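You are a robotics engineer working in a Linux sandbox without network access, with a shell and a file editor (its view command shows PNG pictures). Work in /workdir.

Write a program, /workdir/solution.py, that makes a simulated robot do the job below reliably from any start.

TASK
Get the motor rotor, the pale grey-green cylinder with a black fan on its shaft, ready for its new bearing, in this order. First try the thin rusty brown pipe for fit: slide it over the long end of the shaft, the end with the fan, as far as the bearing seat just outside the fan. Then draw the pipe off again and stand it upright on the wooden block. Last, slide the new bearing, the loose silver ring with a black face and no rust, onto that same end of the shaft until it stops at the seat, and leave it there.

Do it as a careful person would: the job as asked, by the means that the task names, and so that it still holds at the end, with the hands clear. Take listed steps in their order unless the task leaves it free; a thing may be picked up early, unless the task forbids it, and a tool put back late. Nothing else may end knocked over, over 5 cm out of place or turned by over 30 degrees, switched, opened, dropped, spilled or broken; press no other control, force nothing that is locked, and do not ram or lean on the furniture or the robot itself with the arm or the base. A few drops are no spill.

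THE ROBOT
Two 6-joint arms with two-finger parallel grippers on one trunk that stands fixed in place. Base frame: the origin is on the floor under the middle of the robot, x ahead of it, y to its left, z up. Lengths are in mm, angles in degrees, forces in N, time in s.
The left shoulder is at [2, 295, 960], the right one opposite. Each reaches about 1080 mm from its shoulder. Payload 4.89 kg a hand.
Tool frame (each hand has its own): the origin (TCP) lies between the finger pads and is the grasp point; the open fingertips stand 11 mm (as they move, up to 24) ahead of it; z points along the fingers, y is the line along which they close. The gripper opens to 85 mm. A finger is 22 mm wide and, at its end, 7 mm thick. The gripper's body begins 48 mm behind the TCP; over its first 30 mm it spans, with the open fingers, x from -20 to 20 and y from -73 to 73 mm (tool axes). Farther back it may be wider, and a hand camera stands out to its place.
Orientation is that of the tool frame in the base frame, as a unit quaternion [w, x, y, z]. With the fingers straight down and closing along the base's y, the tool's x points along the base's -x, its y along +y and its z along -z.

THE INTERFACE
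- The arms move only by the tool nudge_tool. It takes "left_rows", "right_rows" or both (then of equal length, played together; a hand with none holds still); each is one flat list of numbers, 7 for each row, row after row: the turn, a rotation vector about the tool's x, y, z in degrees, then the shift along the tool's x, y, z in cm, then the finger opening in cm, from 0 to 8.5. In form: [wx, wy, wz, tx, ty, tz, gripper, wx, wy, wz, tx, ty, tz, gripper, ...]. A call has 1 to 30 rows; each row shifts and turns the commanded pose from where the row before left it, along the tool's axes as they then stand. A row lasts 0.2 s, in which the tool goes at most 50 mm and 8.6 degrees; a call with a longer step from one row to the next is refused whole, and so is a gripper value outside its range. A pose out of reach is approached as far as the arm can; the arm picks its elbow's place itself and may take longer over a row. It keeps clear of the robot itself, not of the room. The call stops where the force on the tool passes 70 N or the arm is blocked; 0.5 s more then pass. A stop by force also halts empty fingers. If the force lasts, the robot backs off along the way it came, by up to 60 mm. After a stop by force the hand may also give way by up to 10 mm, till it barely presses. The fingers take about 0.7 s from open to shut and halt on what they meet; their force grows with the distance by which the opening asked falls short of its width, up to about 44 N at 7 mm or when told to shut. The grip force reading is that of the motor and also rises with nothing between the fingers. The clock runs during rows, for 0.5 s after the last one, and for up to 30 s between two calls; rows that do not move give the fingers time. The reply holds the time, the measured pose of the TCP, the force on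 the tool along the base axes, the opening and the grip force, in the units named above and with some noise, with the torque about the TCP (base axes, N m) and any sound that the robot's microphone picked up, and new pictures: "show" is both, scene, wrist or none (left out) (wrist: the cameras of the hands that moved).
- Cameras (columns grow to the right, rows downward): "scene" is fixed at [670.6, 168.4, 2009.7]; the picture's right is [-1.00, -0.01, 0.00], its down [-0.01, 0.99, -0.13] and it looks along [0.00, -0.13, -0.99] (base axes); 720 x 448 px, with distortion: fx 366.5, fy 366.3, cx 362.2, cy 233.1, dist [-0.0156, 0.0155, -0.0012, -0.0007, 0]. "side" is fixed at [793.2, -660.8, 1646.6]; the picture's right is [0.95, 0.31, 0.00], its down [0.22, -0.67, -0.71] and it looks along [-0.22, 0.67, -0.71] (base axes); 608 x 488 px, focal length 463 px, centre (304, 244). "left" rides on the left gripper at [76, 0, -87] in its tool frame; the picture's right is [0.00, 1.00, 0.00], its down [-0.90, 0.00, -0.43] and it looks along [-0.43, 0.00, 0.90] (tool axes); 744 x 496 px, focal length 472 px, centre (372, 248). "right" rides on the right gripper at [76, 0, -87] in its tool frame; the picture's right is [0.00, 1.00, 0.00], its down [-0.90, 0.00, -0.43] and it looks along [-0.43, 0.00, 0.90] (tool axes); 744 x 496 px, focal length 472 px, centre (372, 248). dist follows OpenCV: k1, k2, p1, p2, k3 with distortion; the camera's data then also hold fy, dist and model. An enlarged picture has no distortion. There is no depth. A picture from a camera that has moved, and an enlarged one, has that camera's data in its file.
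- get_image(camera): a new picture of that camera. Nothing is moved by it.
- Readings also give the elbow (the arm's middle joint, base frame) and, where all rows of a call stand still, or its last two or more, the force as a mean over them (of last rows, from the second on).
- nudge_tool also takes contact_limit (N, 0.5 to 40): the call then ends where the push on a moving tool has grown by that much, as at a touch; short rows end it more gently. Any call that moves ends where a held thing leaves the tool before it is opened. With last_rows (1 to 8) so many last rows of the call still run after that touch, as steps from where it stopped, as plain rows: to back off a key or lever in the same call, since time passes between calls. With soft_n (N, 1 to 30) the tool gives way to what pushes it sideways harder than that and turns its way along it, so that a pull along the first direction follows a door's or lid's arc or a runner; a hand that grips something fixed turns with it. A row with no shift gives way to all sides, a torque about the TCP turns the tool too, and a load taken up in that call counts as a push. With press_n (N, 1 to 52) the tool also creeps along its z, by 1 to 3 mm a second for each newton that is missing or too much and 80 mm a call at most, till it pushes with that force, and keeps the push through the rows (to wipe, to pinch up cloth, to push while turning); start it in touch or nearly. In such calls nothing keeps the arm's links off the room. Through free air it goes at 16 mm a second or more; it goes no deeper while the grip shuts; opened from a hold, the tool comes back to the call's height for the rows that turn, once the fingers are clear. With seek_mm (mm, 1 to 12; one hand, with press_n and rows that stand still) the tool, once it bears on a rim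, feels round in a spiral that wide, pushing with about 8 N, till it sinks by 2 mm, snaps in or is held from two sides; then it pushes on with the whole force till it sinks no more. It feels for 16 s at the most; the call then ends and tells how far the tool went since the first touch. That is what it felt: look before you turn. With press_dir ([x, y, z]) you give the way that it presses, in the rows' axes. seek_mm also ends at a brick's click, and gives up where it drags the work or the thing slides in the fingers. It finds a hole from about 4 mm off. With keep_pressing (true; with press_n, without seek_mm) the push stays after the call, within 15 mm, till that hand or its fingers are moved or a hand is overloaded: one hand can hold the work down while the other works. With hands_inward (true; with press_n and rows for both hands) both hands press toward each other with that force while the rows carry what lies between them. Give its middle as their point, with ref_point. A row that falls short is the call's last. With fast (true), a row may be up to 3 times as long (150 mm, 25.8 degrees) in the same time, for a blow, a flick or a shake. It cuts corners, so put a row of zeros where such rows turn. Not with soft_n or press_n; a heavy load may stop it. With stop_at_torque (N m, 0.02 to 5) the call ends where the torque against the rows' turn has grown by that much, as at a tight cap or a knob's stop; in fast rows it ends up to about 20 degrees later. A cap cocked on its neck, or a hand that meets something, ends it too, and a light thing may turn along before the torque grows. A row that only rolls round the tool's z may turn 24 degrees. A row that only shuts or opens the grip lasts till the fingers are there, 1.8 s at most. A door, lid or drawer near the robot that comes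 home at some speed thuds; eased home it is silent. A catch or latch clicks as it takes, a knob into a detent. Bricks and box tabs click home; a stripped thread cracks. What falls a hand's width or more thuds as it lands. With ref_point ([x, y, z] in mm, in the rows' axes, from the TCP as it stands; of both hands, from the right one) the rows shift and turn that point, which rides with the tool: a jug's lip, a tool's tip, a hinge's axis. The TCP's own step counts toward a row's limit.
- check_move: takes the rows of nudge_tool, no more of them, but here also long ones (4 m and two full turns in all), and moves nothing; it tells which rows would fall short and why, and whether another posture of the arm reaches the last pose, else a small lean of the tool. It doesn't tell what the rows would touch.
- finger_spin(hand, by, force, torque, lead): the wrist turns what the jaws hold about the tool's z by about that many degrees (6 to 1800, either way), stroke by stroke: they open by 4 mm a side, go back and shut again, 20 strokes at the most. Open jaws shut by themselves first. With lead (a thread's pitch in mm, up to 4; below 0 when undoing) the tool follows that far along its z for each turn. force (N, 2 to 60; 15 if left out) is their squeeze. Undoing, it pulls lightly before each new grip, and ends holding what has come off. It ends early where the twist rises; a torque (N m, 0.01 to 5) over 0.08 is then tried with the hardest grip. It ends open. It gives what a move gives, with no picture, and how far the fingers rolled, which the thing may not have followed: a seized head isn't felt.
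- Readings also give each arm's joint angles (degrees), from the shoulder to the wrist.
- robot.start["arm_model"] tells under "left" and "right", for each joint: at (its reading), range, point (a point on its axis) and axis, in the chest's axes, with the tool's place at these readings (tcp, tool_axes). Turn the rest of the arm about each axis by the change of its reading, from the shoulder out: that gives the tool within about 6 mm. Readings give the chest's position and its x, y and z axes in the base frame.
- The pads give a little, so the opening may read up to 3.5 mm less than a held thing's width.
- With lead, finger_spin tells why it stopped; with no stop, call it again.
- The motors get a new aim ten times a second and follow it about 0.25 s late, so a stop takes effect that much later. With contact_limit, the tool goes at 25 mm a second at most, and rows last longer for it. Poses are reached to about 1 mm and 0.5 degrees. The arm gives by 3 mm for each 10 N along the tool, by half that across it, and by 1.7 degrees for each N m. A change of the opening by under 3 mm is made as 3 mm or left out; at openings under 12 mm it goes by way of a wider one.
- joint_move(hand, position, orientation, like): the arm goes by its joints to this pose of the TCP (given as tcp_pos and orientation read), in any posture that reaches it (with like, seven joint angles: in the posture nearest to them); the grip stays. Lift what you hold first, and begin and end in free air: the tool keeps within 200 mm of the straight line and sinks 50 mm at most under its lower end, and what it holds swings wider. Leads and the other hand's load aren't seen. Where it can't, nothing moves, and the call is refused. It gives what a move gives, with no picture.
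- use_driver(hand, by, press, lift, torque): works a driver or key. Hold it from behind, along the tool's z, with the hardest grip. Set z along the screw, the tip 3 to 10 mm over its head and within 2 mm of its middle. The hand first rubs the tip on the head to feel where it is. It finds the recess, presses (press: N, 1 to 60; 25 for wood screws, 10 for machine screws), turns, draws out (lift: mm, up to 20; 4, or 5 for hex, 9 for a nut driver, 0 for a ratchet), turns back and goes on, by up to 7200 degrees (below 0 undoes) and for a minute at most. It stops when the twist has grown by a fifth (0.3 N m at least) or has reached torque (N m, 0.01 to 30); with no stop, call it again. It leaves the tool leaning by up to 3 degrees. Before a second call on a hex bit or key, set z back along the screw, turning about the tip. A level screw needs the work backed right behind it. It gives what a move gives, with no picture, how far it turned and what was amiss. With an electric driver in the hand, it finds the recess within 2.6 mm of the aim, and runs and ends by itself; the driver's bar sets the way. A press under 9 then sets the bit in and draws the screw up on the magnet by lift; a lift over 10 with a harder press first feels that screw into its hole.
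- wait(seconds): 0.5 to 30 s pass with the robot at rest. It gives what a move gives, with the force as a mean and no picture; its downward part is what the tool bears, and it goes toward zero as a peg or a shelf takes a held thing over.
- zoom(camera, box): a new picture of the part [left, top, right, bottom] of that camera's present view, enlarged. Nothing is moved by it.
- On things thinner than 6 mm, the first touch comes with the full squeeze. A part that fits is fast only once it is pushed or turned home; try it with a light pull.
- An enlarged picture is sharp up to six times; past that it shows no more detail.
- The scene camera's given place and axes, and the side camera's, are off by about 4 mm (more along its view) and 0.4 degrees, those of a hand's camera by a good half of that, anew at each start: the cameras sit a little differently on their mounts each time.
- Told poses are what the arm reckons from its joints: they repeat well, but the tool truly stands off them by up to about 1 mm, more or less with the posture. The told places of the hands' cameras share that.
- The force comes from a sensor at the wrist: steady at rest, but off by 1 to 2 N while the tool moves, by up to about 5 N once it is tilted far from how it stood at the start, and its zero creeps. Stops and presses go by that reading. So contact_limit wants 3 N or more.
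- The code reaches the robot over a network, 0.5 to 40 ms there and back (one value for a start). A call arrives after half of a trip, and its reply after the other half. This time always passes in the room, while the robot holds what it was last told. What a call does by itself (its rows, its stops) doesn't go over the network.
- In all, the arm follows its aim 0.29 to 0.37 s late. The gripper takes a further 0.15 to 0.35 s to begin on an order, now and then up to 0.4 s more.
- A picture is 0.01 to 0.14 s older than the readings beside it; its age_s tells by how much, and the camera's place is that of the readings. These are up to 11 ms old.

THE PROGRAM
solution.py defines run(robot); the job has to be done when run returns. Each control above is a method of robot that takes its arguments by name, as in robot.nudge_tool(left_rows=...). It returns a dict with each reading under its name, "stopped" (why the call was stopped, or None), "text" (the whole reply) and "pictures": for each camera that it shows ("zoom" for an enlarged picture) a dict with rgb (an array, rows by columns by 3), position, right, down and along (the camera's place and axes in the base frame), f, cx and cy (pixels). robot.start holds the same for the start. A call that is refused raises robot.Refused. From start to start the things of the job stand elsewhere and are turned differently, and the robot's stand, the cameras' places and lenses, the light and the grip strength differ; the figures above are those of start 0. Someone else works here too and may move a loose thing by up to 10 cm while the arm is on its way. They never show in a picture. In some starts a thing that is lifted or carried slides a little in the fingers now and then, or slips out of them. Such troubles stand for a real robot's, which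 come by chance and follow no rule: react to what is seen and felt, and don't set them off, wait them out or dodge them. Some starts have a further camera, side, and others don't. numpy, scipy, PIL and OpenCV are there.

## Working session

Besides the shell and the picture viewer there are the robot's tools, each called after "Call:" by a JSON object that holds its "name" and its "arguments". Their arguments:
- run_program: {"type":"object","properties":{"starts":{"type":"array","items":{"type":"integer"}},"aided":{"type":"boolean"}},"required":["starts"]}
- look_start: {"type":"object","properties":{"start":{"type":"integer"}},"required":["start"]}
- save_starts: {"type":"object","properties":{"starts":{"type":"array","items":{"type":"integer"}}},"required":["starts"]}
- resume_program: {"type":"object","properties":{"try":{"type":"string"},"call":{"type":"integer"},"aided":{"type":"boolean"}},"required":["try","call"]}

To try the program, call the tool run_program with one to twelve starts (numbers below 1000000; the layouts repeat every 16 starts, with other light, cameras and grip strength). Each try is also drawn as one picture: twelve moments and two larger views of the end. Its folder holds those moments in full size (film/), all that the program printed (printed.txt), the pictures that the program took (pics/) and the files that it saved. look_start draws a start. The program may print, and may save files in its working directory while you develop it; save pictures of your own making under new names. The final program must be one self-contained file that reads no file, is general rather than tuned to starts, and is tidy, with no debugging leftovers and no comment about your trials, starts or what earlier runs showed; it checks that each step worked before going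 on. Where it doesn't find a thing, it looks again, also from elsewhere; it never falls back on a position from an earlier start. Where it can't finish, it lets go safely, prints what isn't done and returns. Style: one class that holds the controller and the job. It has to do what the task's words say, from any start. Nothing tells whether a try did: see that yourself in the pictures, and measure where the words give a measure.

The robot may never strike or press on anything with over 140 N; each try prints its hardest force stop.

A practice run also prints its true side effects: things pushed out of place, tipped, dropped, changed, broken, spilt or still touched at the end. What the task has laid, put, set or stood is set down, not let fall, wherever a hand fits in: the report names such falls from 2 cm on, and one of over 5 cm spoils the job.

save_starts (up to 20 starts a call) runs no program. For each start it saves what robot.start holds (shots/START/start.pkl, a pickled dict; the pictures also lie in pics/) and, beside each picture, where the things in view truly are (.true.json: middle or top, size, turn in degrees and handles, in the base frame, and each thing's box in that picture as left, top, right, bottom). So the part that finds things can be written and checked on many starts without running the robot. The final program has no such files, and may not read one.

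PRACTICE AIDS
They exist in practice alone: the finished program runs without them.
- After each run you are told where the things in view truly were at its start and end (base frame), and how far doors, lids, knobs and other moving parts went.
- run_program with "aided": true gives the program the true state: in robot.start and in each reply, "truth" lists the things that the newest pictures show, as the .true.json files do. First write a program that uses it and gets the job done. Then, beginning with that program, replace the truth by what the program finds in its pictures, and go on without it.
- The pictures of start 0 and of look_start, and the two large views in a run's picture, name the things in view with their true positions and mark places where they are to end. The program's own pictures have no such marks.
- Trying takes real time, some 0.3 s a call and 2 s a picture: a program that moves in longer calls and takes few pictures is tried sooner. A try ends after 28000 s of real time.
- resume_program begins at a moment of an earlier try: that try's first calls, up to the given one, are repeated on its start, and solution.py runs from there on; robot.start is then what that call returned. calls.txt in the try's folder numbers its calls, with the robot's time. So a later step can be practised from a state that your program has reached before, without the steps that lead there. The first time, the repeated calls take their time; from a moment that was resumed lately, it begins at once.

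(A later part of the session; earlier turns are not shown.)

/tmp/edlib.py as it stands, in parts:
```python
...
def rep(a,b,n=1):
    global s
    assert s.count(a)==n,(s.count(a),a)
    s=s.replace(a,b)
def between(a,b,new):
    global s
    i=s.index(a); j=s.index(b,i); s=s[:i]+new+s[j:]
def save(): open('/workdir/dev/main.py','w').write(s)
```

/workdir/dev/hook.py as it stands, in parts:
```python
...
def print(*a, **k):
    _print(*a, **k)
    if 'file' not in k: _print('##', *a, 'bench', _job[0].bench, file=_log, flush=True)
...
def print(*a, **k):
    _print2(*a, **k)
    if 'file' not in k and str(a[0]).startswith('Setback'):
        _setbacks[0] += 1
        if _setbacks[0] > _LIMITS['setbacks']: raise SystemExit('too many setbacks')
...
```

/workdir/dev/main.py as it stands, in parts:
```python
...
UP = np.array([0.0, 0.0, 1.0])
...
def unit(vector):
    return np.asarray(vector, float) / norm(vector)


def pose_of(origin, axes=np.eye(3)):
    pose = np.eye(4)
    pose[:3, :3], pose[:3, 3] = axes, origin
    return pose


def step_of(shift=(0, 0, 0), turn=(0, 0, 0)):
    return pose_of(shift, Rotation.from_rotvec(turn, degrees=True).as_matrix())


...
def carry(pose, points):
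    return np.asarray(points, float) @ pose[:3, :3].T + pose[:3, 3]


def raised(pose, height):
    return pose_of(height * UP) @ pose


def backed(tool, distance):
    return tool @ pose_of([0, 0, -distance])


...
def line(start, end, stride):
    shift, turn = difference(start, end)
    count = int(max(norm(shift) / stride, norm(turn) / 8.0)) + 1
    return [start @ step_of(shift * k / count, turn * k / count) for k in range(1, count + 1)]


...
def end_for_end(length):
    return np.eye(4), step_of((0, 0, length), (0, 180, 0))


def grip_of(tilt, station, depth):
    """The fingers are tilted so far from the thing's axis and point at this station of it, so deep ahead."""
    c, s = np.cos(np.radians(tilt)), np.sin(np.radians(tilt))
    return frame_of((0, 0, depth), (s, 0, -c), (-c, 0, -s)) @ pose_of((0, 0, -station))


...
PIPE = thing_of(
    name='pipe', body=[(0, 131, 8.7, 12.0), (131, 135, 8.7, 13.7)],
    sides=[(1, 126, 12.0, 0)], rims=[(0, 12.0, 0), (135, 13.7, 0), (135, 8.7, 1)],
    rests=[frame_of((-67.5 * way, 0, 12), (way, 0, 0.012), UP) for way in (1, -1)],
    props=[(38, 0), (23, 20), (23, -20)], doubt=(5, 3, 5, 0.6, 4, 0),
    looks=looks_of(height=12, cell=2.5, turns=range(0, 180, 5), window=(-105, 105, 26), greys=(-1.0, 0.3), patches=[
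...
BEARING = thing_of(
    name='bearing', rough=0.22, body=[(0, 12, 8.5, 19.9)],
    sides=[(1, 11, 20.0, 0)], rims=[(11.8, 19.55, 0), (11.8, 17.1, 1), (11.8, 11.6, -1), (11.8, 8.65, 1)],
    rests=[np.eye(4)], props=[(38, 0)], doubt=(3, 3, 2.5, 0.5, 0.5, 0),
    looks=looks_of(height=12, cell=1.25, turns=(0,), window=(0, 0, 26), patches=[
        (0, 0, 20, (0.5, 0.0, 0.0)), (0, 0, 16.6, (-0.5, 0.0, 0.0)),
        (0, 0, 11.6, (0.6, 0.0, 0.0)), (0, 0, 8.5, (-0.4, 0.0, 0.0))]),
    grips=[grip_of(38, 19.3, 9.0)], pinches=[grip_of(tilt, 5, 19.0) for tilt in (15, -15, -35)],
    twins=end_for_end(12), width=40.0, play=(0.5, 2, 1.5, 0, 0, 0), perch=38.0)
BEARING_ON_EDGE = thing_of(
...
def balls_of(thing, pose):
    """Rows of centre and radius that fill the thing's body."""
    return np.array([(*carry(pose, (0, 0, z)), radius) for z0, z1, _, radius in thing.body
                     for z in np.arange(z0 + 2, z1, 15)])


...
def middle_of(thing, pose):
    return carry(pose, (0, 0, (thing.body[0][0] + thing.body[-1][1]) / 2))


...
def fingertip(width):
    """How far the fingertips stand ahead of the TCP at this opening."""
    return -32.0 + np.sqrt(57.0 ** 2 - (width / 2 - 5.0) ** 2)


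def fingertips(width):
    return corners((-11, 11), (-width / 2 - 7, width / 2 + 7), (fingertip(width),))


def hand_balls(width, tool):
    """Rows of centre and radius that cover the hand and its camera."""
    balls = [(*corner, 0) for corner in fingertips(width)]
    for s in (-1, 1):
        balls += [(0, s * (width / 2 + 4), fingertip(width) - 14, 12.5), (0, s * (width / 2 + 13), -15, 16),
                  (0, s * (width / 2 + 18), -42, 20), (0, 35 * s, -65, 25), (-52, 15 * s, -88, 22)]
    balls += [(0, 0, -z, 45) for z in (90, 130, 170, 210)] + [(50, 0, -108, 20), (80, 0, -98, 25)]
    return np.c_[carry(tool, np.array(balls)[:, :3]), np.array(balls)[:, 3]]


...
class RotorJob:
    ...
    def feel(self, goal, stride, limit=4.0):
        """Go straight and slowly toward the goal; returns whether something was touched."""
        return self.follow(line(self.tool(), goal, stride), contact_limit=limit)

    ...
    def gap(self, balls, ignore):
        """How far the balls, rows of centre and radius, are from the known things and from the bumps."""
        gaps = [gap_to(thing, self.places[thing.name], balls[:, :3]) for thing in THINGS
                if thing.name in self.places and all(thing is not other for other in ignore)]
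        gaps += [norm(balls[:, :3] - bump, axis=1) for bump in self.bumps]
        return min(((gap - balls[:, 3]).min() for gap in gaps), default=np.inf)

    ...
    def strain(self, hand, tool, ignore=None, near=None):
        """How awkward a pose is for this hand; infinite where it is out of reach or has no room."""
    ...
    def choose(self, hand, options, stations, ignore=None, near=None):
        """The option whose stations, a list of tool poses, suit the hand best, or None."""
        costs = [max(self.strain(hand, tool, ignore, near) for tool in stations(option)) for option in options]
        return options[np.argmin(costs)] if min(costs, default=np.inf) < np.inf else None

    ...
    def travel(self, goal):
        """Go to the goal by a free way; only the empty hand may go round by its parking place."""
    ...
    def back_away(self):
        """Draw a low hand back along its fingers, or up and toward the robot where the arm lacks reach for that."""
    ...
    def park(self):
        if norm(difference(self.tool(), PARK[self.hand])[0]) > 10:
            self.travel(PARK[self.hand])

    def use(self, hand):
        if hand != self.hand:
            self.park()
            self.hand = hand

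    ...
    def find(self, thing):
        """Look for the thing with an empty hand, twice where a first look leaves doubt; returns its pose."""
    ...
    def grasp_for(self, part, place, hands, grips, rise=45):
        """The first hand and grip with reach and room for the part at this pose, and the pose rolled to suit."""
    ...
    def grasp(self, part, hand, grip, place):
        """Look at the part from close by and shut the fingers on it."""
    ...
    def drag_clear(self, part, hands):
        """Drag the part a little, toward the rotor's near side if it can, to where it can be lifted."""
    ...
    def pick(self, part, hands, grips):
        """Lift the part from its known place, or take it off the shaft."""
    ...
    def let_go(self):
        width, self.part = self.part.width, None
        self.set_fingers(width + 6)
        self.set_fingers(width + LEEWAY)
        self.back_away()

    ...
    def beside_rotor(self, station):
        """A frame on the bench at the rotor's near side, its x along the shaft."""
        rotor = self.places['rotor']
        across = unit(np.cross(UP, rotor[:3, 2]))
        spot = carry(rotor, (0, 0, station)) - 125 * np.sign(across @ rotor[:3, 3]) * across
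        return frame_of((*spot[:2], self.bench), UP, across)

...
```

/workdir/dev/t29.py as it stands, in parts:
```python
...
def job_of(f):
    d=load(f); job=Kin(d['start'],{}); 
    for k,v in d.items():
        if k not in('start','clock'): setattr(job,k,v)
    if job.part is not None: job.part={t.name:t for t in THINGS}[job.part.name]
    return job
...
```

```bash
cd /workdir/dev; sed -n 820,1250p main.py
```

```text
            if thing.props and block is not None and norm((last - block)[:2, 3]) < 60:
                yield raised(last, (block - last)[2, 3]), loose
        if thing.name in self.sources and norm(point - self.places['rotor'][:3, 3]) < 140:
            for station in range(-12, 40, 12):
                yield self.places['rotor'] @ pose_of((0, 0, station)), (1.5, 1.5, 5, 4, 4, 0)

    def recognise(self, thing, view, point):
        """The likeliest pose of the thing near the point and its support, or None for the pose."""
        fits = [(*fit(thing, guess, [view], doubt), doubt) for guess, doubt in self.guesses(thing, view, point)]
        fits = [result for result in fits if thing is not PIPE or rusty(view, result[0])]
        pose, support, _ = max(fits, key=lambda result: result[1], default=(None, 0, None))
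        if support < 0.4:
            return None, 0
        close = self.enlarged(view, carry(pose, extent_of(thing)))
        return max((fit(thing, guess, [close], np.multiply(doubt, 0.4))
                    for guess, share, doubt in fits if share > support - 0.2), key=lambda result: result[1])

    def find(self, thing):
        """Look for the thing with an empty hand, twice where a first look leaves doubt; returns its pose."""
        visited = []
        for point, side in self.leads(thing):
            if any(norm(point - earlier) < 50 and side @ whence > 0.8 for earlier, whence in visited):
                continue
            visited.append((point, side))
            for last_look in (False, True):
                view = self.look_at(point, side)
                pose, support = (None, 0) if view is None else self.recognise(thing, view, point)
                if pose is None:
                    break
                off_centre, point = norm((middle_of(thing, pose) - point)[:2]) > 70, middle_of(thing, pose)
                if support > 0.55 and (last_look or not off_centre):
                    self.places[thing.name] = pose
                    return pose
        raise RuntimeError(f'the {thing.name} was not found')

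    def confirm(self, thing, views, doubt, need=0.5):
        """Correct the thing's known pose from views that should show it there."""
        pose, support = fit(thing, self.places[thing.name], views, doubt)
        if support < need:
            raise RuntimeError(f'the {thing.name} is not seen where it should be')
        self.places[thing.name] = pose
        return pose

    def measure_hold(self, view):
        """Take the held part's pose in the fingers from the view."""
        part, guess = self.part, self.tool() @ self.held
        near, far = (fit(part, guess, [view], np.multiply(part.play, (1, k, k, k, 1, 1))) for k in (1, 4))
        pose, support = far if far[1] > near[1] + 0.04 else near
        if support < 0.5:
            raise RuntimeError(f'the {part.name} does not sit well in the fingers')
        self.held = inv(self.tool()) @ pose

    # Taking and leaving

    def overhung(self, part, place):
        """Whether another thing is in the way of lifting the part from this pose, unless it is on the shaft."""
        balls = np.vstack([balls_of(part, raised(place, height)) for height in (20, 45, 70)])
        return self.gap(balls, [part]) < 1 and not self.on_shaft(place)

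    def grasp_for(self, part, place, hands, grips, rise=45):
        """The first hand and grip with reach and room for the part at this pose, and the pose rolled to suit."""
        for hand, grip in product(hands, grips) if not (rise and self.overhung(part, place)) else ():
            arm = self.arms[hand]
            at_work = inverse(arm, self.places['rotor'] @ inv(grip), arm.at) if hand == 'right' else None
            tools = [pose @ inv(grip) for twin in part.twins for pose in rolled(place @ twin, 7.5)]
            tool = self.choose(hand, tools, lambda tool: [tool, backed(tool, 60), raised(tool, rise)], part, at_work)
            if tool is not None:
                return hand, grip, tool @ grip
        return None

    def grasp(self, part, hand, grip, place):
        """Look at the part from close by and shut the fingers on it."""
        self.use(hand)
        self.opening[hand], self.places[part.name] = part.width + LEEWAY, place
        self.travel(backed(place @ inv(grip), 60))
        if not self.close_on(part, self.confirm(part, [self.view()], part.doubt) @ inv(grip)):
            self.set_fingers(part.width + LEEWAY)
            self.bumps += list(carry(self.tool(), fingertips(self.width())))
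            raise RuntimeError(f'the fingers did not get round the {part.name}')
        self.part, self.held, self.bumps = part, grip, []

    def close_on(self, part, tool):
        """Feel the way to the tool pose and shut the fingers; returns whether they hold the part.

        Near the bench they touch it first, so as to just clear it as they shut.
        """
        lowest = carry(tool, fingertips(part.width))[:, 2].min()
        lying = lowest < self.bench + 8
        above = raised(tool, 6 * lying)
        self.move(backed(above, 45))
        if self.feel(above, 4.0):
            return False
        if lying:
            met = self.feel(raised(tool, -20), 1.5)
            touched = carry(self.tool(), fingertips(self.width()))[:, 2].min()
            if not met or abs(touched - self.bench) > 7:
                return False
            self.sources[part.name] = raised(tool, touched + 1.5 - lowest)
            self.move(self.sources[part.name])
        self.set_fingers(0.0)
        return -3 < self.width() - part.width < 6

    def drag_clear(self, part, hands):
        """Drag the part a little, toward the rotor's near side if it can, to where it can be lifted."""
        pinch = self.grasp_for(part, self.places[part.name], hands, part.grips + part.pinches, rise=0)
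        if pinch is None:
            self.bumps = []
            raise RuntimeError(f'the {part.name} is out of reach')
        self.grasp(part, *pinch)
        tool, aim = self.tool(), self.beside_rotor(-130)[:3, 3]
        drags = [length * heading[:3, 0] for length in (25, 50, 80) for heading in rolled(np.eye(4), 30)]
        drags.sort(key=lambda drag: norm(drag) + 0.7 * norm(tool[:3, 3] + drag - aim))
        for grip, drag in product(part.grips, drags):
            way = [pose_of(drag * share + 3 * UP) @ tool for share in (0.4, 0.7, 1.0)]
            if (all(self.strain(self.hand, pose) < np.inf for pose in way)
                    and self.grasp_for(part, pose_of(drag) @ tool @ self.held, hands, [grip])):
                self.feel(pose_of(drag) @ tool, 4.0, 6.0)
                break
        self.let_go()

    def pick(self, part, hands, grips):
        """Lift the part from its known place, or take it off the shaft."""
        for _ in range(3):
            plan = self.grasp_for(part, self.places[part.name], hands, grips)
            if plan is not None:
                break
            self.drag_clear(part, hands)
            self.find(part)
        else:
            raise RuntimeError(f'the {part.name} is hemmed in')
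        self.grasp(part, *plan)
        if self.on_shaft(self.places[part.name]):
            self.draw_off()
        else:
            self.move(raised(self.tool(), 45))
        self.measure_hold(self.view())
        return plan[1]

    def let_go(self):
        width, self.part = self.part.width, None
        self.set_fingers(width + 6)
        self.set_fingers(width + LEEWAY)
        self.back_away()

    def footing_for(self, place, support):
        """The held part's pose, rolled to where the working hand best sets it down there, or None."""
        def stations(option):
            tool = raised(option, 4) @ inv(self.held)
            return [tool, raised(tool, 45), backed(tool, 70)]
        return self.choose(self.hand, rolled(place), stations, support)

    def set_down(self, place, support=None):
        """Bring the held part to rest at this pose, by touch."""
        part, footing = self.part, self.footing_for(place, support)
        if footing is None:
            raise RuntimeError(f'there is no way to set the {part.name} down')
        self.travel(raised(footing, 25) @ inv(self.held))
        self.measure_hold(self.view())
        self.move(raised(footing, 16) @ inv(self.held))
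        touched = self.feel(raised(footing, -12) @ inv(self.held), 1.5)
        if not touched or self.places[part.name][2, 3] > footing[2, 3] + 12:
            raise RuntimeError(f'the {part.name} found no footing where it should')
        self.places[part.name][2, 3] = footing[2, 3]
        self.let_go()

    def put_back(self):
        """Lay the held part down by touch: where it was taken from, beside that, or else right where it is."""
        if self.on_shaft(self.places[self.part.name]):
            self.draw_off()
        for shift in (0, 60, -60, 120, -120):
            above = pose_of((0, shift, 45)) @ self.sources[self.part.name]
            if self.strain(self.hand, raised(above, -35)) < np.inf and self.route(self.tool(), above):
                self.travel(above)
                break
        if not self.feel(raised(self.tool(), self.bench - self.tool()[2, 3]), 2.0):
            raise RuntimeError(f'the {self.part.name} did not come to rest')
        self.let_go()

    def beside_rotor(self, station):
        """A frame on the bench at the rotor's near side, its x along the shaft."""
        rotor = self.places['rotor']
        across = unit(np.cross(UP, rotor[:3, 2]))
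        spot = carry(rotor, (0, 0, station)) - 125 * np.sign(across @ rotor[:3, 3]) * across
        return frame_of((*spot[:2], self.bench), UP, across)

    def handy_place(self):
        """A pose on bare bench beside the rotor, from which the right hand can take the held part."""
        part, view = self.part, self.fixed_view('scene')
        spots = [self.beside_rotor(station) for station in range(-130, -400, -40)]
        spots.sort(key=lambda spot: plan_of(view, around(spot[:, 3], 35), self.bench, 5.0).image[..., 0].std() > 0.1)
        for place in (spot @ part.rests[0] for spot in spots):
            if self.grasp_for(part, place, ['right'], part.grips[:1]) and self.footing_for(place, None) is not None:
                return place
        raise RuntimeError(f'there is no handy place for the {part.name}')

    def take(self, part):
        """Get the part from its known place into the right hand, in the grip that is fit for the shaft."""
        grip = self.pick(part, hands_for(self.places[part.name][:3, 3]), part.grips)
        if self.hand == 'left' or grip is not part.grips[0]:
            self.set_down(self.handy_place())
            self.pick(part, ['right'], part.grips[:1])

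    def empty_hand(self):
        if self.part is None:
            self.back_away()
        else:
            self.put_back()

    # Work on the shaft

    def mouth(self, tool=None):
        """The middle of the held part's leading end, in the rotor's frame."""
        return (inv(self.places['rotor']) @ (self.tool() if tool is None else tool) @ self.held)[:3, 3]

    def on_shaft(self, place):
        mouth = carry(inv(self.places['rotor']), place[:3, 3])
        return norm(mouth[:2]) < 15 and 3 * SHOULDER < mouth[2] < CLEAR

    def at_shaft(self, offset):
        """The tool pose that holds the part in line with the shaft, its mouth at this offset from the seat."""
        return self.places['rotor'] @ pose_of(offset) @ inv(self.held)

    def slide(self, station, stride, limit=4.0):
        """Move the part along the shaft to the station; returns whether it was held up before."""
        return self.feel(self.at_shaft((*self.aim, station)), stride, limit)

    def slide_home(self, station):
        """Slide on, slowly from near the station where a stop is due, till the stop holds."""
        self.slide(station + 6, 2.5)
        for _ in range(6):
            before = self.mouth()[2]
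            if not self.slide(station + SHOULDER - 8, 1.2):
                raise RuntimeError('no stop was met on the shaft')
            if self.mouth()[2] > before - 0.7:
                return

    def draw_off(self):
        for _ in range(4):
            way = self.places['rotor'][:3, 2] * (CLEAR + 5 - self.mouth()[2])
            if not self.feel(pose_of(way) @ self.tool(), 4.0, 7.0):
                return
        part = self.part
        self.let_go()
        raise RuntimeError(f'the {part.name} does not come off the shaft')

    def carry_level(self, goal):
        """Carry a part that would roll if it fell on its edge flat, and tip it only at the goal."""
        if self.part is BEARING:
            flat = pose_of(carry(goal, self.pivot()), (self.tool() @ self.held)[:3, :3])
            ready = inverse(self.arms['right'], goal, self.joints('right'))
            waiting = self.choose('right', [pose @ inv(self.held) for pose in rolled(flat)], lambda tool: [tool],
                                  near=ready)
            if waiting is not None:
                self.travel(waiting)
        self.travel(goal)

    def bring_to_shaft(self):
        """Hold the part before the shaft's tip and measure both from there."""
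        perch = self.part.perch
        sight = (0, perch, CLEAR - 4)
        rotor = self.choose('right', rolled(self.places['rotor']), lambda option: [
            option @ pose_of(offset) @ inv(self.held)
            for offset in ((0, 0, 0), (0, 60, CLEAR), (0, perch, CLEAR))], ROTOR)
        if rotor is None:
            raise RuntimeError('the shaft is out of reach')
        self.places['rotor'] = rotor
        self.carry_level(self.at_shaft((0, perch, CLEAR + 12)))
        self.feel(self.at_shaft(sight), 4.0)
        view = self.view()
        self.measure_hold(view)
        close = self.enlarged(view, carry(rotor, np.vstack([SHAFT_END, sight])))
        views = [without(each, self.part, self.tool() @ self.held) for each in (view, close)]
        self.confirm(ROTOR, views, (2, 2, 1, 0.1, 0.3, 0), 0.4)

    def pass_step(self):
        """Try offsets round the measured axis, likeliest first, till the part's mouth goes over the shaft's step."""
        possible = 0.6 * self.random.standard_t(4, (1200, 2))
        self.aim = np.zeros(2)
        self.move(self.at_shaft((0, 0, CLEAR)))
        if self.slide(STEP + 5, 2.5):
            raise RuntimeError(f'the {self.part.name} met the tip of the shaft')
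        for _ in range(12):
            self.slide(STEP - 10, 1.2)
            touched, mouth = self.tool(), self.mouth()
            if mouth[2] < STEP - 6:
                return
            self.slide(mouth[2] + 4, 3.0, 7.0)
            self.measure_hold(self.view())
            possible = possible[norm(possible - self.mouth(touched)[:2], axis=1) > 0.55]
            self.aim += possible[(cdist(possible, possible) < 0.55).sum(1).argmax()] - mouth[:2]
            self.slide(mouth[2] + 4, 3.0)
        raise RuntimeError(f'the {self.part.name} does not go over the step of the shaft')

    def slide_on(self, part):
        """Take the part and slide it along the shaft till it stops."""
        self.find(ROTOR)
        self.find(part)
        self.take(part)
        self.bring_to_shaft()
        self.pass_step()
        self.slide_home(0)

    def push_home(self):
        """Push the released bearing against its seat with the fingertips, and feel that it is there."""
        self.held, self.aim, face = BEARING.grips[0], np.zeros(2), extent_of(BEARING)[:, 2].max()
        self.opening[self.hand] = ASTRIDE
        self.move(self.at_shaft((0, 0, CLEAR)))
        self.slide_home(face)
        if self.mouth()[2] > face + 2.5:
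            raise RuntimeError('the bearing is not at its seat')
        self.places['bearing'] = self.places['rotor']
        self.back_away()

    # The job

    def survey(self):
        self.measure_bench()
        self.park()
        self.overview = self.fixed_view('scene')

    def try_pipe(self):
        self.find(BLOCK)
        self.slide_on(PIPE)
        self.measure_hold(self.view())
        if self.mouth()[2] > 3.5:
            raise RuntimeError('the pipe stuck before the seat')

    def pipe_stands(self):
        pipe = inv(self.find(BLOCK)) @ self.find(PIPE)
        return pipe[2, 2] > 0.99 and np.abs(pipe[:2, 3]).max() < 33 and abs(pipe[2, 3]) < 10

    def stand_pipe(self):
        if self.part is PIPE:
            self.draw_off()
        elif self.pipe_stands():
            return
        else:
            self.take(PIPE)
        top = self.places['block'][:3, 3]
        aside = carry(inv(self.places['rotor']), top) * [1, 1, 0]
        self.set_down(pose_of(top + 8 * unit(self.places['rotor'][:3, :3] @ aside * [1, 1, 0])), BLOCK)
        if self.confirm(PIPE, [self.view()], (2, 2, 2, 1.5, 1.5, 0))[2, 2] < 0.99:
            raise RuntimeError('the pipe does not stand upright')

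    def fit_bearing(self):
        self.slide_on(BEARING)
        self.let_go()
        self.push_home()
        self.confirm(BEARING, [self.view()], (1.5, 1.5, 2, 2, 2, 0), 0.35)

    def attempt(self, step, tries=10):
        """Carry out a step, beginning it anew with an empty hand when it fails; returns whether it worked."""
        for count in range(tries):
            try:
                if count:
                    self.empty_hand()
                step()
                return True
            except (RuntimeError, self.robot.Refused) as trouble:
                print(f'Setback: {trouble}.')
        return False

    def withdraw(self):
        self.empty_hand()
        self.opening[self.hand] = WIDE_OPEN
        self.park()

    def run(self):
        steps = [(self.survey, 'surveying the bench'),
                 (self.try_pipe, 'trying the pipe on the shaft'),
                 (self.stand_pipe, 'standing the pipe on the block'),
                 (self.fit_bearing, 'sliding the bearing to its seat'),
                 (self.stand_pipe, 'seeing that the pipe still stands')]
        while steps and self.attempt(steps[0][0]):
            print(f'Done: {steps.pop(0)[1]}.')
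        if not self.attempt(self.withdraw, 3):
            steps.append((self.withdraw, 'taking the hands away'))
        for _, work in steps:
            print(f'Not done: {work}.')


def run(robot):
    RotorJob(robot).run()
```

```bash
cd /workdir/dev; cp main.py main_v6.py; cat edlib.py; cat t29.py | head -60; echo ------; cat t20.py; echo -----; cat inject.py; echo ----; cat hook.py
```

```text
s=open('/workdir/dev/main.py').read()
def rep(a,b,n=1):
    global s
    assert s.count(a)==n,(s.count(a),a)
    s=s.replace(a,b)
def between(a,b,new):
    global s
    i=s.index(a); j=s.index(b,i); s=s[:i]+new+s[j:]
def save(): open('/workdir/dev/main.py','w').write(s)
from kin import *
from dbg import load
def job_of(f):
    d=load(f); job=Kin(d['start'],{}); 
    for k,v in d.items():
        if k not in('start','clock'): setattr(job,k,v)
    if job.part is not None: job.part={t.name:t for t in THINGS}[job.part.name]
    return job
if __name__=='__main__':
    job=job_of('../runs/018_start10/state6.pkl'); d=load('../runs/018_start10/fit171.pkl'); (lambda:(lambda:job.put(d["tool"]))())(); print(job.notes,job.joints('right'),job.bumps)
    full=np.array(job.reading['right_joint angles']); full[job.arms['right'].moving]=inverse(job.arms['right'],d['tool'],np.array([-3,69,18,89,59,-116.]),8); job.reading['right_joint angles']=full; print(full)
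    start=job.tool(); goal=job.at_shaft((0,-12,72)); print(goal[:3,3], job.room('right',job.joints('right')))
    for up in (0,10,20,30,40): print(up,inverse(job.arms['right'],raised(start,up),job.joints('right'),8))
    print(carry(start,job.pivot()),carry(goal,job.pivot()))
------
from kin import *
import time
seed=int(sys.argv[1]); rng=np.random.default_rng(seed); N=int(sys.argv[2]); part={'p':PIPE,'b':BEARING}[sys.argv[3]]
def gap(world,pose):
    b=np.array([[0,0,z,12] for z in np.linspace(6,129,30)]) if part is PIPE else np.array([[14*np.cos(a),14*np.sin(a),6,6] for a in np.linspace(0,6.28,16)])
    c=carry(pose,b[:,:3]); return min((gap_to(t,world[t.name],c)-b[:,3]).min() for t in (ROTOR,BLOCK)+((PIPE,) if part is BEARING else ()))
bad=0
for k in range(N):
    n=rng.integers(16); w=world_of(n); seat=w['rotor'][:3,3]*[1,1,0]+[0,0,860]
    if part is BEARING: w['pipe']=pose_of(seat+[-107,-115,38])
    while 1:
        yaw=-90+rng.normal(0,12) if rng.random()<0.65 else rng.uniform(0,360)
        f=step_of(seat+[rng.uniform(-160,130),rng.uniform(-220,170),0],(0,0,yaw))
        if gap(w,f@part.rests[0])>0: break
    way=rng.choice([-1,1])
    for d in range(70):
        g=f@pose_of((0,way,0))
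        if gap(w,g@part.rests[0])<0 or g[0,3]<seat[0]-170: break
        f=g
    w[part.name]=f@part.rests[0]
    job=Kin(start_of(n),w); job.survey(); job.find(BLOCK); job.find(ROTOR)
    if part is BEARING: job.find(PIPE)
    used=[]
    def grasp(s,p,h,g,place):
        used.append(h[0]+str([i for i,x in enumerate(p.grips+p.pinches) if x is g][0])+'@%d,%d'%tuple((middle_of(p,place)-seat)[:2])); RotorJob.grasp(s,p,h,g,place)
    Kin.grasp=grasp; t=time.time()
    try: job.find(part); job.take(part); job.bring_to_shaft(); r='ok'
    except RuntimeError as e: r=str(e); bad+=1
    if r!='ok' or job.notes or len(sys.argv)>4: print(n,(f[:2,3]-seat[:2]).round(),'yaw',round((yaw+90+180)%360-180),'gap %.0f'%gap(w,f@part.rests[0]),used,r,job.notes[:1],'%.0fs'%(time.time()-t),flush=True)
print('bad',bad,'of',N)
-----


# ---- fault injection (aided runs): opens the fingers at a random loaded row, a few times a start
_NAMES = {'pipe': 'steel drift pipe', 'bearing': 'new bearing'}
_LIMITS.update(setbacks=14, looks=48)
class _Robot:
    def __init__(s, robot):
        s.r = robot; s.start = robot.start; s.Refused = robot.Refused
        s.rng = np.random.default_rng(int(robot.start['pictures']['left']['rgb'].sum()))
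        s.left = dict(_DROPS); s.count = 0; s.due = None; s.watch = None; s.truth = {}
    def __getattr__(s, k): return getattr(s.r, k)
    def get_image(s, **k):
        r = s.r.get_image(**k); job = _job[0]
        for t in r.get('truth') or []:
            s.truth[t['name']] = t
            if s.watch and t['name'] == _NAMES[s.watch]:
                c = np.array(t['centre']) - job.places['rotor'][:3, 3] * [1, 1, 0] - [0, 0, 860]
                print('LIES', s.watch, c.round(), 'tilt', t.get('tilt'), 'yaw', t.get('yaw')); s.watch = None
        return r
    def nudge_tool(s, **k):
        job = _job[0]; rows = k.get('right_rows'); where = _stack()
        f = _sys._getframe(1); names = []
        while f: names.append(f.f_code.co_name); f = f.f_back
        if rows is None or job.part is None or 'drag_clear' in names:
            s.count, s.due = 0, None
            return s.r.nudge_tool(**k)
        if job.on_shaft(job.tool() @ job.held) and job.mouth()[2] < 45 or 'set_down' in names and 'contact_limit' in k:
            return s.r.nudge_tool(**k)
        n, name = len(rows) // 7, job.part.name
        weight = 0.3 if 'contact_limit' in k else 1.0
        if s.due is None:
            span = ((4, 40) if 'stand_pipe' in names and 'take' in names else (12, 95)) if name == 'pipe' else (18, 42)
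            s.due = s.rng.uniform(*span) if s.left[name] > 0 else 1e9
        if s.count + n * weight < s.due:
            s.count += n * weight
            return s.r.nudge_tool(**k)
        at = max(int((s.due - s.count) / weight) - 1, 0); s.left[name] -= 1; s.count, s.due = 0, None
        rows = list(rows[:7 * (at + 3)])
        for i in range(at, len(rows) // 7): rows[7 * i + 6] = (job.part.width + 8) / 10
        k['right_rows'] = rows; r = s.r.nudge_tool(**k); s.r.wait(seconds=1.0)
        r = s.r.nudge_tool(right_rows=[0.0] * 7); job.reading = r
        c = middle_of(job.part, job.tool() @ job.held) - job.places['rotor'][:3, 3] * [1, 1, 0] - [0, 0, 860]
        print('INJECT', name, where, f'row {at}/{n} at', c.round(), 'up %.2f' % (job.tool() @ job.held)[2, 2], 'width', job.width()); s.watch = name
        return r
_find = RotorJob.find
def find(self, thing):
    pose = _find(self, thing); t = self.robot.truth.get(_NAMES.get(thing.name))
    if t and norm(middle_of(thing, pose) - t['centre']) > 5: print('OFF', thing.name, (middle_of(thing, pose) - t['centre']).round())
    return pose
RotorJob.find = find
_drag = RotorJob.drag_clear
def drag_clear(self, part, hands):
    a = middle_of(part, self.places[part.name]); _drag(self, part, hands); print('DRAGGED', (middle_of(part, self.places[part.name]) - a).round())
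RotorJob.drag_clear = drag_clear
def run(robot):
    RotorJob(_Robot(robot)).run()
_DROPS = dict(pipe=2, bearing=2)
----


# ---- development hook
import pickle as _pickle, sys as _sys, time as _time
np.set_printoptions(precision=2, suppress=True, linewidth=170)
_log = open('log.txt', 'w'); _n = [0]; _job = [None]; _LIMITS = dict(setbacks=9, looks=40)
def _say(*a): print(*a, file=_log, flush=True)
def _stack():
    f = _sys._getframe(2); out = []
    while f:
        if f.f_code.co_name in RotorJob.__dict__ and f.f_code.co_name not in ('run', 'attempt'): out.append(f.f_code.co_name)
        f = f.f_back
    return '<'.join(out[:3])
_fit = fit
def fit(thing, guess, views, doubt):
    pose, support = _fit(thing, guess, views, doubt)
    name = getattr(thing, 'name', 'fingers'); where = _stack(); job = _job[0]
    _n[0] += 1
    _say(f'  fit{_n[0]:03d} {name} {where} s={support:.2f} at', pose[:3, 3].round(1), 'z', pose[:3, 2].round(3).tolist(), 'moved', np.concatenate(difference(guess, pose))[:5])
    if job is not None:
        small = [dict(vars(v), rgb=cv2.imencode('.png', v.rgb.astype(np.uint8))[1], hidden=cv2.imencode('.png', v.hidden)[1]) for v in views]
        _pickle.dump(dict(name=name, where=where, guess=guess, views=small, doubt=doubt, pose=pose, support=support, tool=job.tool(), held=job.held, width=job.width(), hand=job.hand, mount=job.mounts[job.hand], places=dict(job.places)), open(f'fit{_n[0]:03d}.pkl', 'wb'))
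    return pose, support
_follow = RotorJob.follow
def follow(self, path, **options):
    try:
        return _follow(self, path, **options)
    finally:
        r = self.reading; h = self.hand
        extra = f' mouth {self.mouth()}' if self.held is not None and 'rotor' in self.places and norm(self.mouth()) < 80 else ''
        _say(f"{r['clock']:6.1f} {h[0]} {_stack()} n={len(path)} at {r[h + '_tcp_pos']} F={r[h + '_force']} w={r[h + '_width']} q={self.joints(h).round().astype(int).tolist()}{extra}", 'STOP ' + r['stopped'][:60] if r['stopped'] else '')
RotorJob.follow = follow
_init = RotorJob.__init__
def init(self, robot):
    _init(self, robot); _job[0] = self
RotorJob.__init__ = init
_print = print
def print(*a, **k):
    _print(*a, **k)
    if 'file' not in k: _print('##', *a, 'bench', _job[0].bench, file=_log, flush=True)
_lik = likenesses
def likenesses(thing, view, area, level, count):
    out = _lik(thing, view, area, level, count); _say('  like', getattr(thing, 'name', 'edge'), [f[:2, 3].round().tolist() for f in out]); return out
_attempt = RotorJob.attempt
_setbacks = [0]
_print2 = print
def print(*a, **k):
    _print2(*a, **k)
    if 'file' not in k and str(a[0]).startswith('Setback'):
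        _setbacks[0] += 1
        if _setbacks[0] > _LIMITS['setbacks']: raise SystemExit('too many setbacks')
_look = RotorJob.look_at; _looks = [0]
def look_at(self, *a):
    _looks[0] += 1
    if _looks[0] > _LIMITS['looks']: raise SystemExit('too many looks')
    return _look(self, *a)
RotorJob.look_at = look_at
_empty = RotorJob.empty_hand
def empty_hand(self):
    _pickle.dump({k: v for k, v in vars(self).items() if k not in ('robot', 'reading')} | dict(start={k: v for k, v in self.robot.start.items()}, clock=self.reading['clock']), open(f'state{_setbacks[0]}.pkl', 'wb'))
    return _empty(self)
RotorJob.empty_hand = empty_hand
```

```bash
cd /workdir; ls runs | tail -14; for s in 22 23 24 25 30; do echo == $s; ls runs/019_start$s | grep state | tr '\n' ' '; tail -14 runs/019_start$s/printed.txt; done
```

```text
018_start7
018_start9
019_start17
019_start18
019_start19
019_start20
019_start21
019_start22
019_start23
019_start24
019_start25
019_start26
019_start29
019_start30
== 22
state1.pkl state10.pkl state2.pkl state3.pkl state4.pkl state5.pkl state6.pkl state7.pkl state8.pkl state9.pkl Setback: the bearing is not seen where it should be.
INJECT bearing follow<follow<travel row 16/23 at [-27. -54. 119.] up 1.00 width 0.0
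Setback: the bearing has left the fingers.
LIES bearing [-50. -41.   6.] tilt 0 yaw -78.0
Setback: the bearing is out of reach.
Setback: the bearing is out of reach.
Setback: the bearing is out of reach.
Setback: the bearing is out of reach.
Setback: the bearing is out of reach.
Setback: the bearing is out of reach.
Setback: the bearing is out of reach.
Setback: the bearing is out of reach.
Not done: sliding the bearing to its seat.
Not done: seeing that the pipe still stands.
== 23
state1.pkl state10.pkl state11.pkl state12.pkl state2.pkl state3.pkl state4.pkl state5.pkl state6.pkl state7.pkl state8.pkl state9.pkl INJECT bearing follow<follow<travel row 7/16 at [ 12. -70. 112.] up 0.61 width 0.0
Setback: the bearing has left the fingers.
LIES bearing [-27.  -4.   6.] tilt 180 yaw 90.0
Setback: the bearing is out of reach.
Setback: the bearing is out of reach.
Setback: the bearing is out of reach.
Setback: the bearing is out of reach.
Setback: the bearing is out of reach.
Setback: the bearing is out of reach.
Setback: the bearing is out of reach.
Setback: the bearing is out of reach.
Setback: the bearing is out of reach.
Not done: sliding the bearing to its seat.
Not done: seeing that the pipe still stands.
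== 24
state1.pkl state10.pkl state11.pkl state12.pkl state2.pkl state3.pkl state4.pkl state5.pkl state6.pkl state7.pkl state8.pkl state9.pkl Setback: the fingers did not get round the bearing.
INJECT bearing follow<follow<travel row 4/15 at [  0. -68. 114.] up 0.80 width 0.0
Setback: the bearing has left the fingers.
LIES bearing [ -9. -41.   6.] tilt 0 yaw 131.0
Setback: the bearing is out of reach.
Setback: the bearing is out of reach.
Setback: the bearing is out of reach.
Setback: the bearing is out of reach.
Setback: the bearing is out of reach.
Setback: the bearing is out of reach.
Setback: the bearing is out of reach.
Setback: the bearing is out of reach.
Not done: sliding the bearing to its seat.
Not done: seeing that the pipe still stands.
== 25
state1.pkl state10.pkl state11.pkl state12.pkl state13.pkl state2.pkl state3.pkl state4.pkl state5.pkl state6.pkl state7.pkl state8.pkl state9.pkl OFF bearing [-5. -1. -3.]
DRAGGED [4. 3. 1.]
DRAGGED [-0.  2. -0.]
DRAGGED [-0.  1. -1.]
Setback: the bearing is hemmed in.
DRAGGED [ 1.  1. -1.]
DRAGGED [ 0.  1. -0.]
DRAGGED [-0.  2. -0.]
Setback: the bearing is hemmed in.
DRAGGED [ 1.  1. -1.]
DRAGGED [1. 1. 0.]
DRAGGED [-0.  2. -0.]
Setback: the bearing is hemmed in.
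too many looks
== 30
state1.pkl state10.pkl state11.pkl state12.pkl state13.pkl state14.pkl state2.pkl state3.pkl state4.pkl state5.pkl state6.pkl state7.pkl state8.pkl state9.pkl INJECT bearing follow<follow<travel row 16/26 at [-56. -34. 105.] up 1.00 width 0.0
Setback: the bearing has left the fingers.
LIES bearing [-58. -14.   6.] tilt 0 yaw 126.0
Setback: the bearing is out of reach.
Setback: the bearing is out of reach.
Setback: the bearing is out of reach.
Setback: the bearing is out of reach.
Setback: the bearing is out of reach.
Setback: the bearing is out of reach.
Setback: the bearing is out of reach.
Setback: the bearing is out of reach.
Setback: the bearing is out of reach.
Not done: sliding the bearing to its seat.
Not done: seeing that the pipe still stands.
```

```bash
cd /workdir/dev; cat kin.py; cat sf.py; cat lg.sh
```

```text
# kinematic harness: runs the job's motion planning with perfect seeing and touch
import sys; sys.path.insert(0,'/workdir/dev')
import main as M, pickle, json, numpy as np
from main import *
from types import SimpleNamespace as NS
np.set_printoptions(precision=1, suppress=True, linewidth=170)
_plan=M.plan_of
M.plan_of=lambda *a: NS(image=np.zeros((2,2,3)))
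M.mount_of=lambda p: np.eye(4)
class Kin(RotorJob):
    def __init__(s,start,world):
        super().__init__(NS(start=start,Refused=KeyError)); s.reading=dict(start); s.world=world; s.bench=860.0; s.notes=[]; s.t=0; s.carried=[]
        s.overview=view_of(start['pictures']['scene'])
    def put(s,tool):
        arm=s.arms[s.hand]; q=inverse(arm,tool,s.joints(s.hand))
        if q is None:
            q=inverse(arm,tool,arm.at)
            s.notes.append(f'IK {"jump" if q is not None else "fail"} {sys._getframe(2).f_code.co_name}<{sys._getframe(3).f_code.co_name} {tool[:3,3]}')
            if q is None: q=s.joints(s.hand)
        full=np.array(s.reading[s.hand+'_joint angles']); full[arm.moving]=q
        x,y,z,w=Rotation.from_matrix(tool[:3,:3]).as_quat()
        s.reading.update({s.hand+'_joint angles':full,s.hand+'_tcp_pos':tool[:3,3],s.hand+'_orientation':[w,x,y,z]})
    def follow(s,path,**o):
        for p in path:
            s.put(p); s.t+=0.2
            if s.part is not None: s.carried.append((s.part.name,s.hand,(p@s.held)[:3,3],(p@s.held)[2,2]))
        s.t+=0.6
        s.reading[s.hand+'_width']=s.opening[s.hand] or s.target.width
        s.check_hold()
        if s.part is not None: s.world[s.part.name]=s.places[s.part.name]
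        return False
    def view(s,box=None): return s.overview
    def fixed_view(s,c): return s.overview
    def enlarged(s,v,p): return v
    def measure_hold(s,v): pass
    def measure_bench(s): s.use('right'); s.travel(pose_of((540,-140,1240))@DOWNWARD)
    def survey(s): s.measure_bench(); s.park()
    def confirm(s,t,*a): return s.places[t.name]
    def find(s,t):
        s.target=t
        if s.look_at(middle_of(t,s.world[t.name]),UP) is None: raise RuntimeError('no look at '+t.name)
        s.places[t.name]=s.world[t.name]; return s.world[t.name]
    def close_on(s,part,tool):
        low=carry(tool,fingertips(part.width))[:,2].min()
        if low<868: tool=s.sources[part.name]=raised(tool,861.5-low)
        s.move(tool); s.set_fingers(0.0); return True
    def pass_step(s): s.aim=np.zeros(2); s.move(s.at_shaft((0,0,CLEAR)))
    def slide_home(s,z): s.slide(z,5)
    def feel(s,goal,stride,limit=4.0):
        down=sys._getframe(1).f_code.co_name in('set_down','put_back')
        s.follow(line(s.tool(),raised(goal,12) if down else goal,10)); return down
def world_of(n):
    t=json.load(open(f'/workdir/shots/{n}/pics/000_scene.true.json')); t=t if isinstance(t,list) else t.get('things',t)
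    d={x['name']:np.array(x.get('centre') or x.get('top'),float) for x in t}
    seat=d['front bearing seat']
    return dict(rotor=frame_of(seat,(0,-.9866,.1633),UP),pipe=frame_of(seat+[-144,118+67.5,-50],(0,-1,.012),UP),block=pose_of(seat+[-100,-115,-24]),bearing=pose_of(d['new bearing']-[0,0,6]))
def start_of(n): return pickle.load(open(f'/workdir/shots/{n}/start.pkl','rb'))
def play(job,steps):
    for st in steps:
        try: getattr(job,st)()
        except RuntimeError as e: return f'{st}: {e}'
    return 'ok'
def describe(job):
    out=[]
    for key in (('pipe','right'),('bearing','left'),('bearing','right')):
        c=[x for x in job.carried if x[:2]==key]
        if c:
            P=np.array([x[2] for x in c]); out.append(f'{key[0][0]}{key[1][0]} n={len(c)} high={(P[:,2]>935).sum()} top={P[:,2].max()-860:.0f} from={P[0,:2].round()}')
    return ' | '.join(out)
if __name__=='__main__':
    for n in map(int,sys.argv[1:]):
        job=Kin(start_of(n),world_of(n))
        print(n,play(job,['survey','try_pipe','stand_pipe','fit_bearing','stand_pipe','withdraw']),f't={job.t:.0f}',describe(job),job.notes[:3],flush=True)
# usage: sf.py RUN n n n ... [cols=3] [w=500] [crop=1] [gain=1] : overlay saved fits
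import sys,glob; sys.path.insert(0,'/workdir/dev')
import main as M
from dbg import *
opt=dict(cols=3,w=500,crop=1,gain=1.0); ims=[]; a=[]
for x in sys.argv[1:]:
    if '=' in x: k,v=x.split('='); opt[k]=type(opt[k])(v)
    else: a.append(x)
run=a[0]
for n in a[1:]:
    if ':' in n: run,n=n.split(':')
    d=loadfit(f"/workdir/runs/{run}/fit{int(n):03d}.pkl"); th={t.name:t for t in M.THINGS}[d.name]
    for v in d.views: ims.append(show(M,th,d.pose,v,(opt['w'],opt['w']*2//3),opt['crop'],opt['gain'],f'{run}:{n} {d.where[:25]} {d.support:.2f}'))
grid(ims,opt['cols'])
#!/bin/sh
# usage: lg.sh RUN FROM TO [all]
awk -v a=$2 -v b=$3 '/^ *[0-9]+\.[0-9] [lr] /{t=$1} t>=a&&t<=b' /workdir/runs/$1/log.txt | if [ -z "$4" ]; then grep -v "recognise\|guesses\| like \|look_at"; else cat; fi | sed 's/follow<//g; s/ stopped in row/ row/; s/ bench 8.*//; s/(right hand).*//; s/  */ /g; s/, /,/g' | cut -c1-165
```

```bash
cd /workdir/dev; cat > e1.py <<'EOF'
from edlib import *
between('''    def drag_clear(self, part, hands):''','''    def pick(self, part, hands, grips):''','''    def drags(self, part, place):
        """Shifts along the bench for which the part at this pose has room, toward the rotor's near side first."""
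        aim, balls = self.beside_rotor(-130)[:3, 3], balls_of(part, place)
        least = min(self.gap(balls, [part]), 2) - 1
        drags = [length * heading[:3, 0] for length in (25, 50, 80, 110) for heading in rolled(np.eye(4), 30)]
        drags.sort(key=lambda drag: norm(drag) + 0.7 * norm(place[:3, 3] + drag - aim))
        return [drag for drag in drags
                if all(self.gap(balls + (*shift, 0), [part]) > least for shift in np.linspace(0, drag, 12))]

    def drag_pipe(self, hands):
        """Pinch the pipe wherever the fingers fit and drag it to where it can be lifted."""
        pinch = self.grasp_for(PIPE, self.places['pipe'], hands, PIPE.grips + PIPE_PINCHES, rise=0)
        if pinch is None:
            return False
        self.grasp(PIPE, *pinch)
        tool = self.tool()
        for grip, drag in product(PIPE.grips, self.drags(PIPE, tool @ self.held)):
            way = [pose_of(drag * share + 3 * UP) @ tool for share in (0.4, 0.7, 1.0)]
            if (all(self.strain(self.hand, pose) < np.inf for pose in way)
                    and self.grasp_for(PIPE, pose_of(drag) @ tool @ self.held, hands, [grip])):
                self.feel(pose_of(drag) @ tool, 4.0, 6.0)
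                break
        self.let_go()
        return True

    def rake_bearing(self, hands):
        """Draw the bearing to where it can be lifted, with the shut fingers on its top; one on edge is tipped over."""
        place = self.places['bearing']
        middle, axis = middle_of(BEARING, place), place[:3, 2]
        on_edge = abs(axis[2]) < 0.7
        top = pose_of(middle + (20 if on_edge else 6) * UP)
        tools = [top @ heading @ step_of(turn=(0, pitch, 0)) @ pose_of((11 * np.sign(pitch), 0, -fingertip(0)))
                 for heading in rolled(DOWNWARD) for pitch in (-40, -20, 20, 40)]
        for drag, hand in product(self.drags(BEARING, place), hands):
            if on_edge and abs(unit(drag) @ axis) < 0.8:
                continue
            if not self.grasp_for(BEARING, pose_of(middle + drag - top[:3, 3] + middle), hands, BEARING.grips):
                continue
        return False

''')
EOF
echo draft only
```

```text
draft only
```

```bash
cd /workdir/dev; cat > e1.py <<'EOF'
from edlib import *
between('''    def drag_clear(self, part, hands):''','''    def pick(self, part, hands, grips):''','''    def drags_from(self, point):
        """Shifts along the bench, short ones and those toward the rotor's near side first."""
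        aim = self.beside_rotor(-130)[:3, 3]
        drags = [length * heading[:3, 0] for length in (25, 50, 80, 110) for heading in rolled(np.eye(4), 30)]
        return sorted(drags, key=lambda drag: norm(drag) + 0.7 * norm(point + drag - aim))

    def drag_pipe(self, hands):
        """Pinch the pipe wherever the fingers fit and drag it to where it can be lifted."""
        pinch = self.grasp_for(PIPE, self.places['pipe'], hands, PIPE.grips + PIPE.pinches, rise=0)
        if pinch is None:
            raise RuntimeError('the pipe is out of reach')
        self.grasp(PIPE, *pinch)
        tool = self.tool()
        for grip, drag in product(PIPE.grips, self.drags_from(tool[:3, 3])):
            way = [pose_of(drag * share + 3 * UP) @ tool for share in (0.4, 0.7, 1.0)]
            if (all(self.strain(self.hand, pose) < np.inf for pose in way)
                    and self.grasp_for(PIPE, pose_of(drag) @ tool @ self.held, hands, [grip])):
                self.feel(pose_of(drag) @ tool, 4.0, 6.0)
                break
        self.let_go()

    def rake_for(self, place, hands):
        """A hand, its pose with a fingertip on top of the bearing, and a drag that frees the bearing, or None.

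        A bearing on its edge is dragged along its axis, which tips it over.
        """
        middle, axis, balls = middle_of(BEARING, place), place[:3, 2], balls_of(BEARING, place)
        on_edge, least = abs(axis[2]) < 0.7, min(self.gap(balls, []), 2) - 1
        drags = [drag for drag in self.drags_from(middle) if (not on_edge or abs(unit(drag) @ axis) > 0.8)
                 and all(self.gap(balls + (*shift, 0), []) > least for shift in np.linspace(0, drag, 12))]
        tools = [touching(middle + (20 if on_edge else 6) * UP, heading @ step_of(turn=(lean, pitch, 0)))
                 for heading in rolled(DOWNWARD) for lean in (-15, 15) for pitch in (-40, -20, 20, 40)]
        for hand in hands:
            self.opening[hand] = 0.0
            free = [tool for tool in tools
                    if all(self.strain(hand, backed(tool, back)) < np.inf for back in (0, 30, 60, 90))]
            for drag in drags if free else ():
                if self.grasp_for(BEARING, pose_of((*(middle + drag)[:2], self.bench)), hands, BEARING.grips):
                    tool = self.choose(hand, free, lambda tool: line(tool, pose_of(drag) @ tool, 25.0))
                    if tool is not None:
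                        return hand, tool, drag
        return None

    def rake_bearing(self, hands):
        """Draw the bearing to where it can be lifted, with a corner of the shut fingers pressed into its bore."""
        place = self.places.pop('bearing')
        plan = self.rake_for(place, hands)
        self.places['bearing'] = place
        if plan is None:
            raise RuntimeError('the bearing is out of reach')
        hand, tool, drag = plan
        self.use(hand)
        self.travel(backed(tool, 90))
        if self.feel(backed(tool, 8), 4.0):
            raise RuntimeError('the fingers did not get to the bearing')
        self.feel(raised(tool, -8), 1.2)
        self.feel(pose_of(drag - 1.5 * UP) @ self.tool(), 3.0, 14.0)
        self.places['bearing'] = pose_of(drag) @ place
        self.back_away()
        self.park()

''')
rep('''            self.drag_clear(part, hands)
            self.find(part)
''','''            self.bumps = self.bumps[:-4]
            (self.drag_pipe if part is PIPE else self.rake_bearing)(hands)
            self.find(part)
''')
rep('''def hand_balls(width, tool):''','''def touching(point, tool):
    """The tool pose shifted so that the lowest corner of the shut fingers is at the point."""
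    tips = carry(tool, fingertips(0))
    return pose_of(point - tips[tips[:, 2].argmin()]) @ tool


def hand_balls(width, tool):''')
rep('''    grips=[grip_of(38, 19.3, 9.0)], pinches=[grip_of(tilt, 5, 19.0) for tilt in (15, -15, -35)],
    twins=end_for_end(12), width=40.0, play=(0.5, 2, 1.5, 0, 0, 0), perch=38.0)''','''    grips=[grip_of(38, 19.3, 9.0)], twins=end_for_end(12), width=40.0, play=(0.5, 2, 1.5, 0, 0, 0), perch=38.0)''')
save()
EOF
python3 e1.py
cat > t33.py <<'EOF'
from t29 import *
import time
for f in ['019_start22/state9','019_start23/state9','019_start24/state9','019_start25/state12','019_start30/state12']:
    job=job_of(f'../runs/{f}.pkl'); job.part=None; job.bumps=[]
    seat=job.places['rotor'][:3,3]; place=job.places.pop('bearing'); t=time.time()
    plan=job.rake_for(place,['right','left'])
    print(f,(middle_of(BEARING,place)-seat),place[:3,2],'seat',seat, plan and (plan[0],plan[1][:3,2].round(2).tolist(),plan[1][:3,0].round(2).tolist(),plan[2]),'%.0fs'%(time.time()-t))
EOF
OMP_NUM_THREADS=1 python3 t33.py
```

```text
019_start22/state9 [-50.36 -40.23 -56.57] [-0.02 -0.03  1.  ] seat [ 839.89 -236.14  919.78] ('right', [0.42, -0.05, -0.91], [-0.79, -0.51, -0.34], array([-25. ,  43.3,   0. ])) 6s
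019_start23/state9 [-26.9   -4.55 -55.94] [-0. -0.  1.] seat [ 789.29 -185.82  920.34] ('right', [0.67, 0.11, -0.73], [0.62, 0.46, 0.64], array([-69.28,  40.  ,   0.  ])) 4s
019_start24/state9 [-10.77 -40.5  -55.43] [-0.01 -0.01  1.  ] seat [ 890.1  -236.75  920.15] ('right', [0.67, -0.11, -0.73], [-0.62, 0.46, -0.64], array([-69.28,  40.  ,   0.  ])) 12s
019_start25/state12 [ 50.3  -67.03 -40.91] [ 0.31 -0.95  0.  ] seat [ 835.7  -186.22  919.89] ('right', [0.17, 0.39, -0.91], [-0.84, -0.43, -0.34], array([ 0., 25.,  0.])) 4s
019_start30/state12 [-57.64 -15.7  -54.91] [-0. -0.  1.] seat [ 840.62 -187.82  921.18] ('right', [0.42, -0.05, -0.91], [-0.79, -0.51, -0.34], array([-12.5 ,  21.65,   0.  ])) 1s
```

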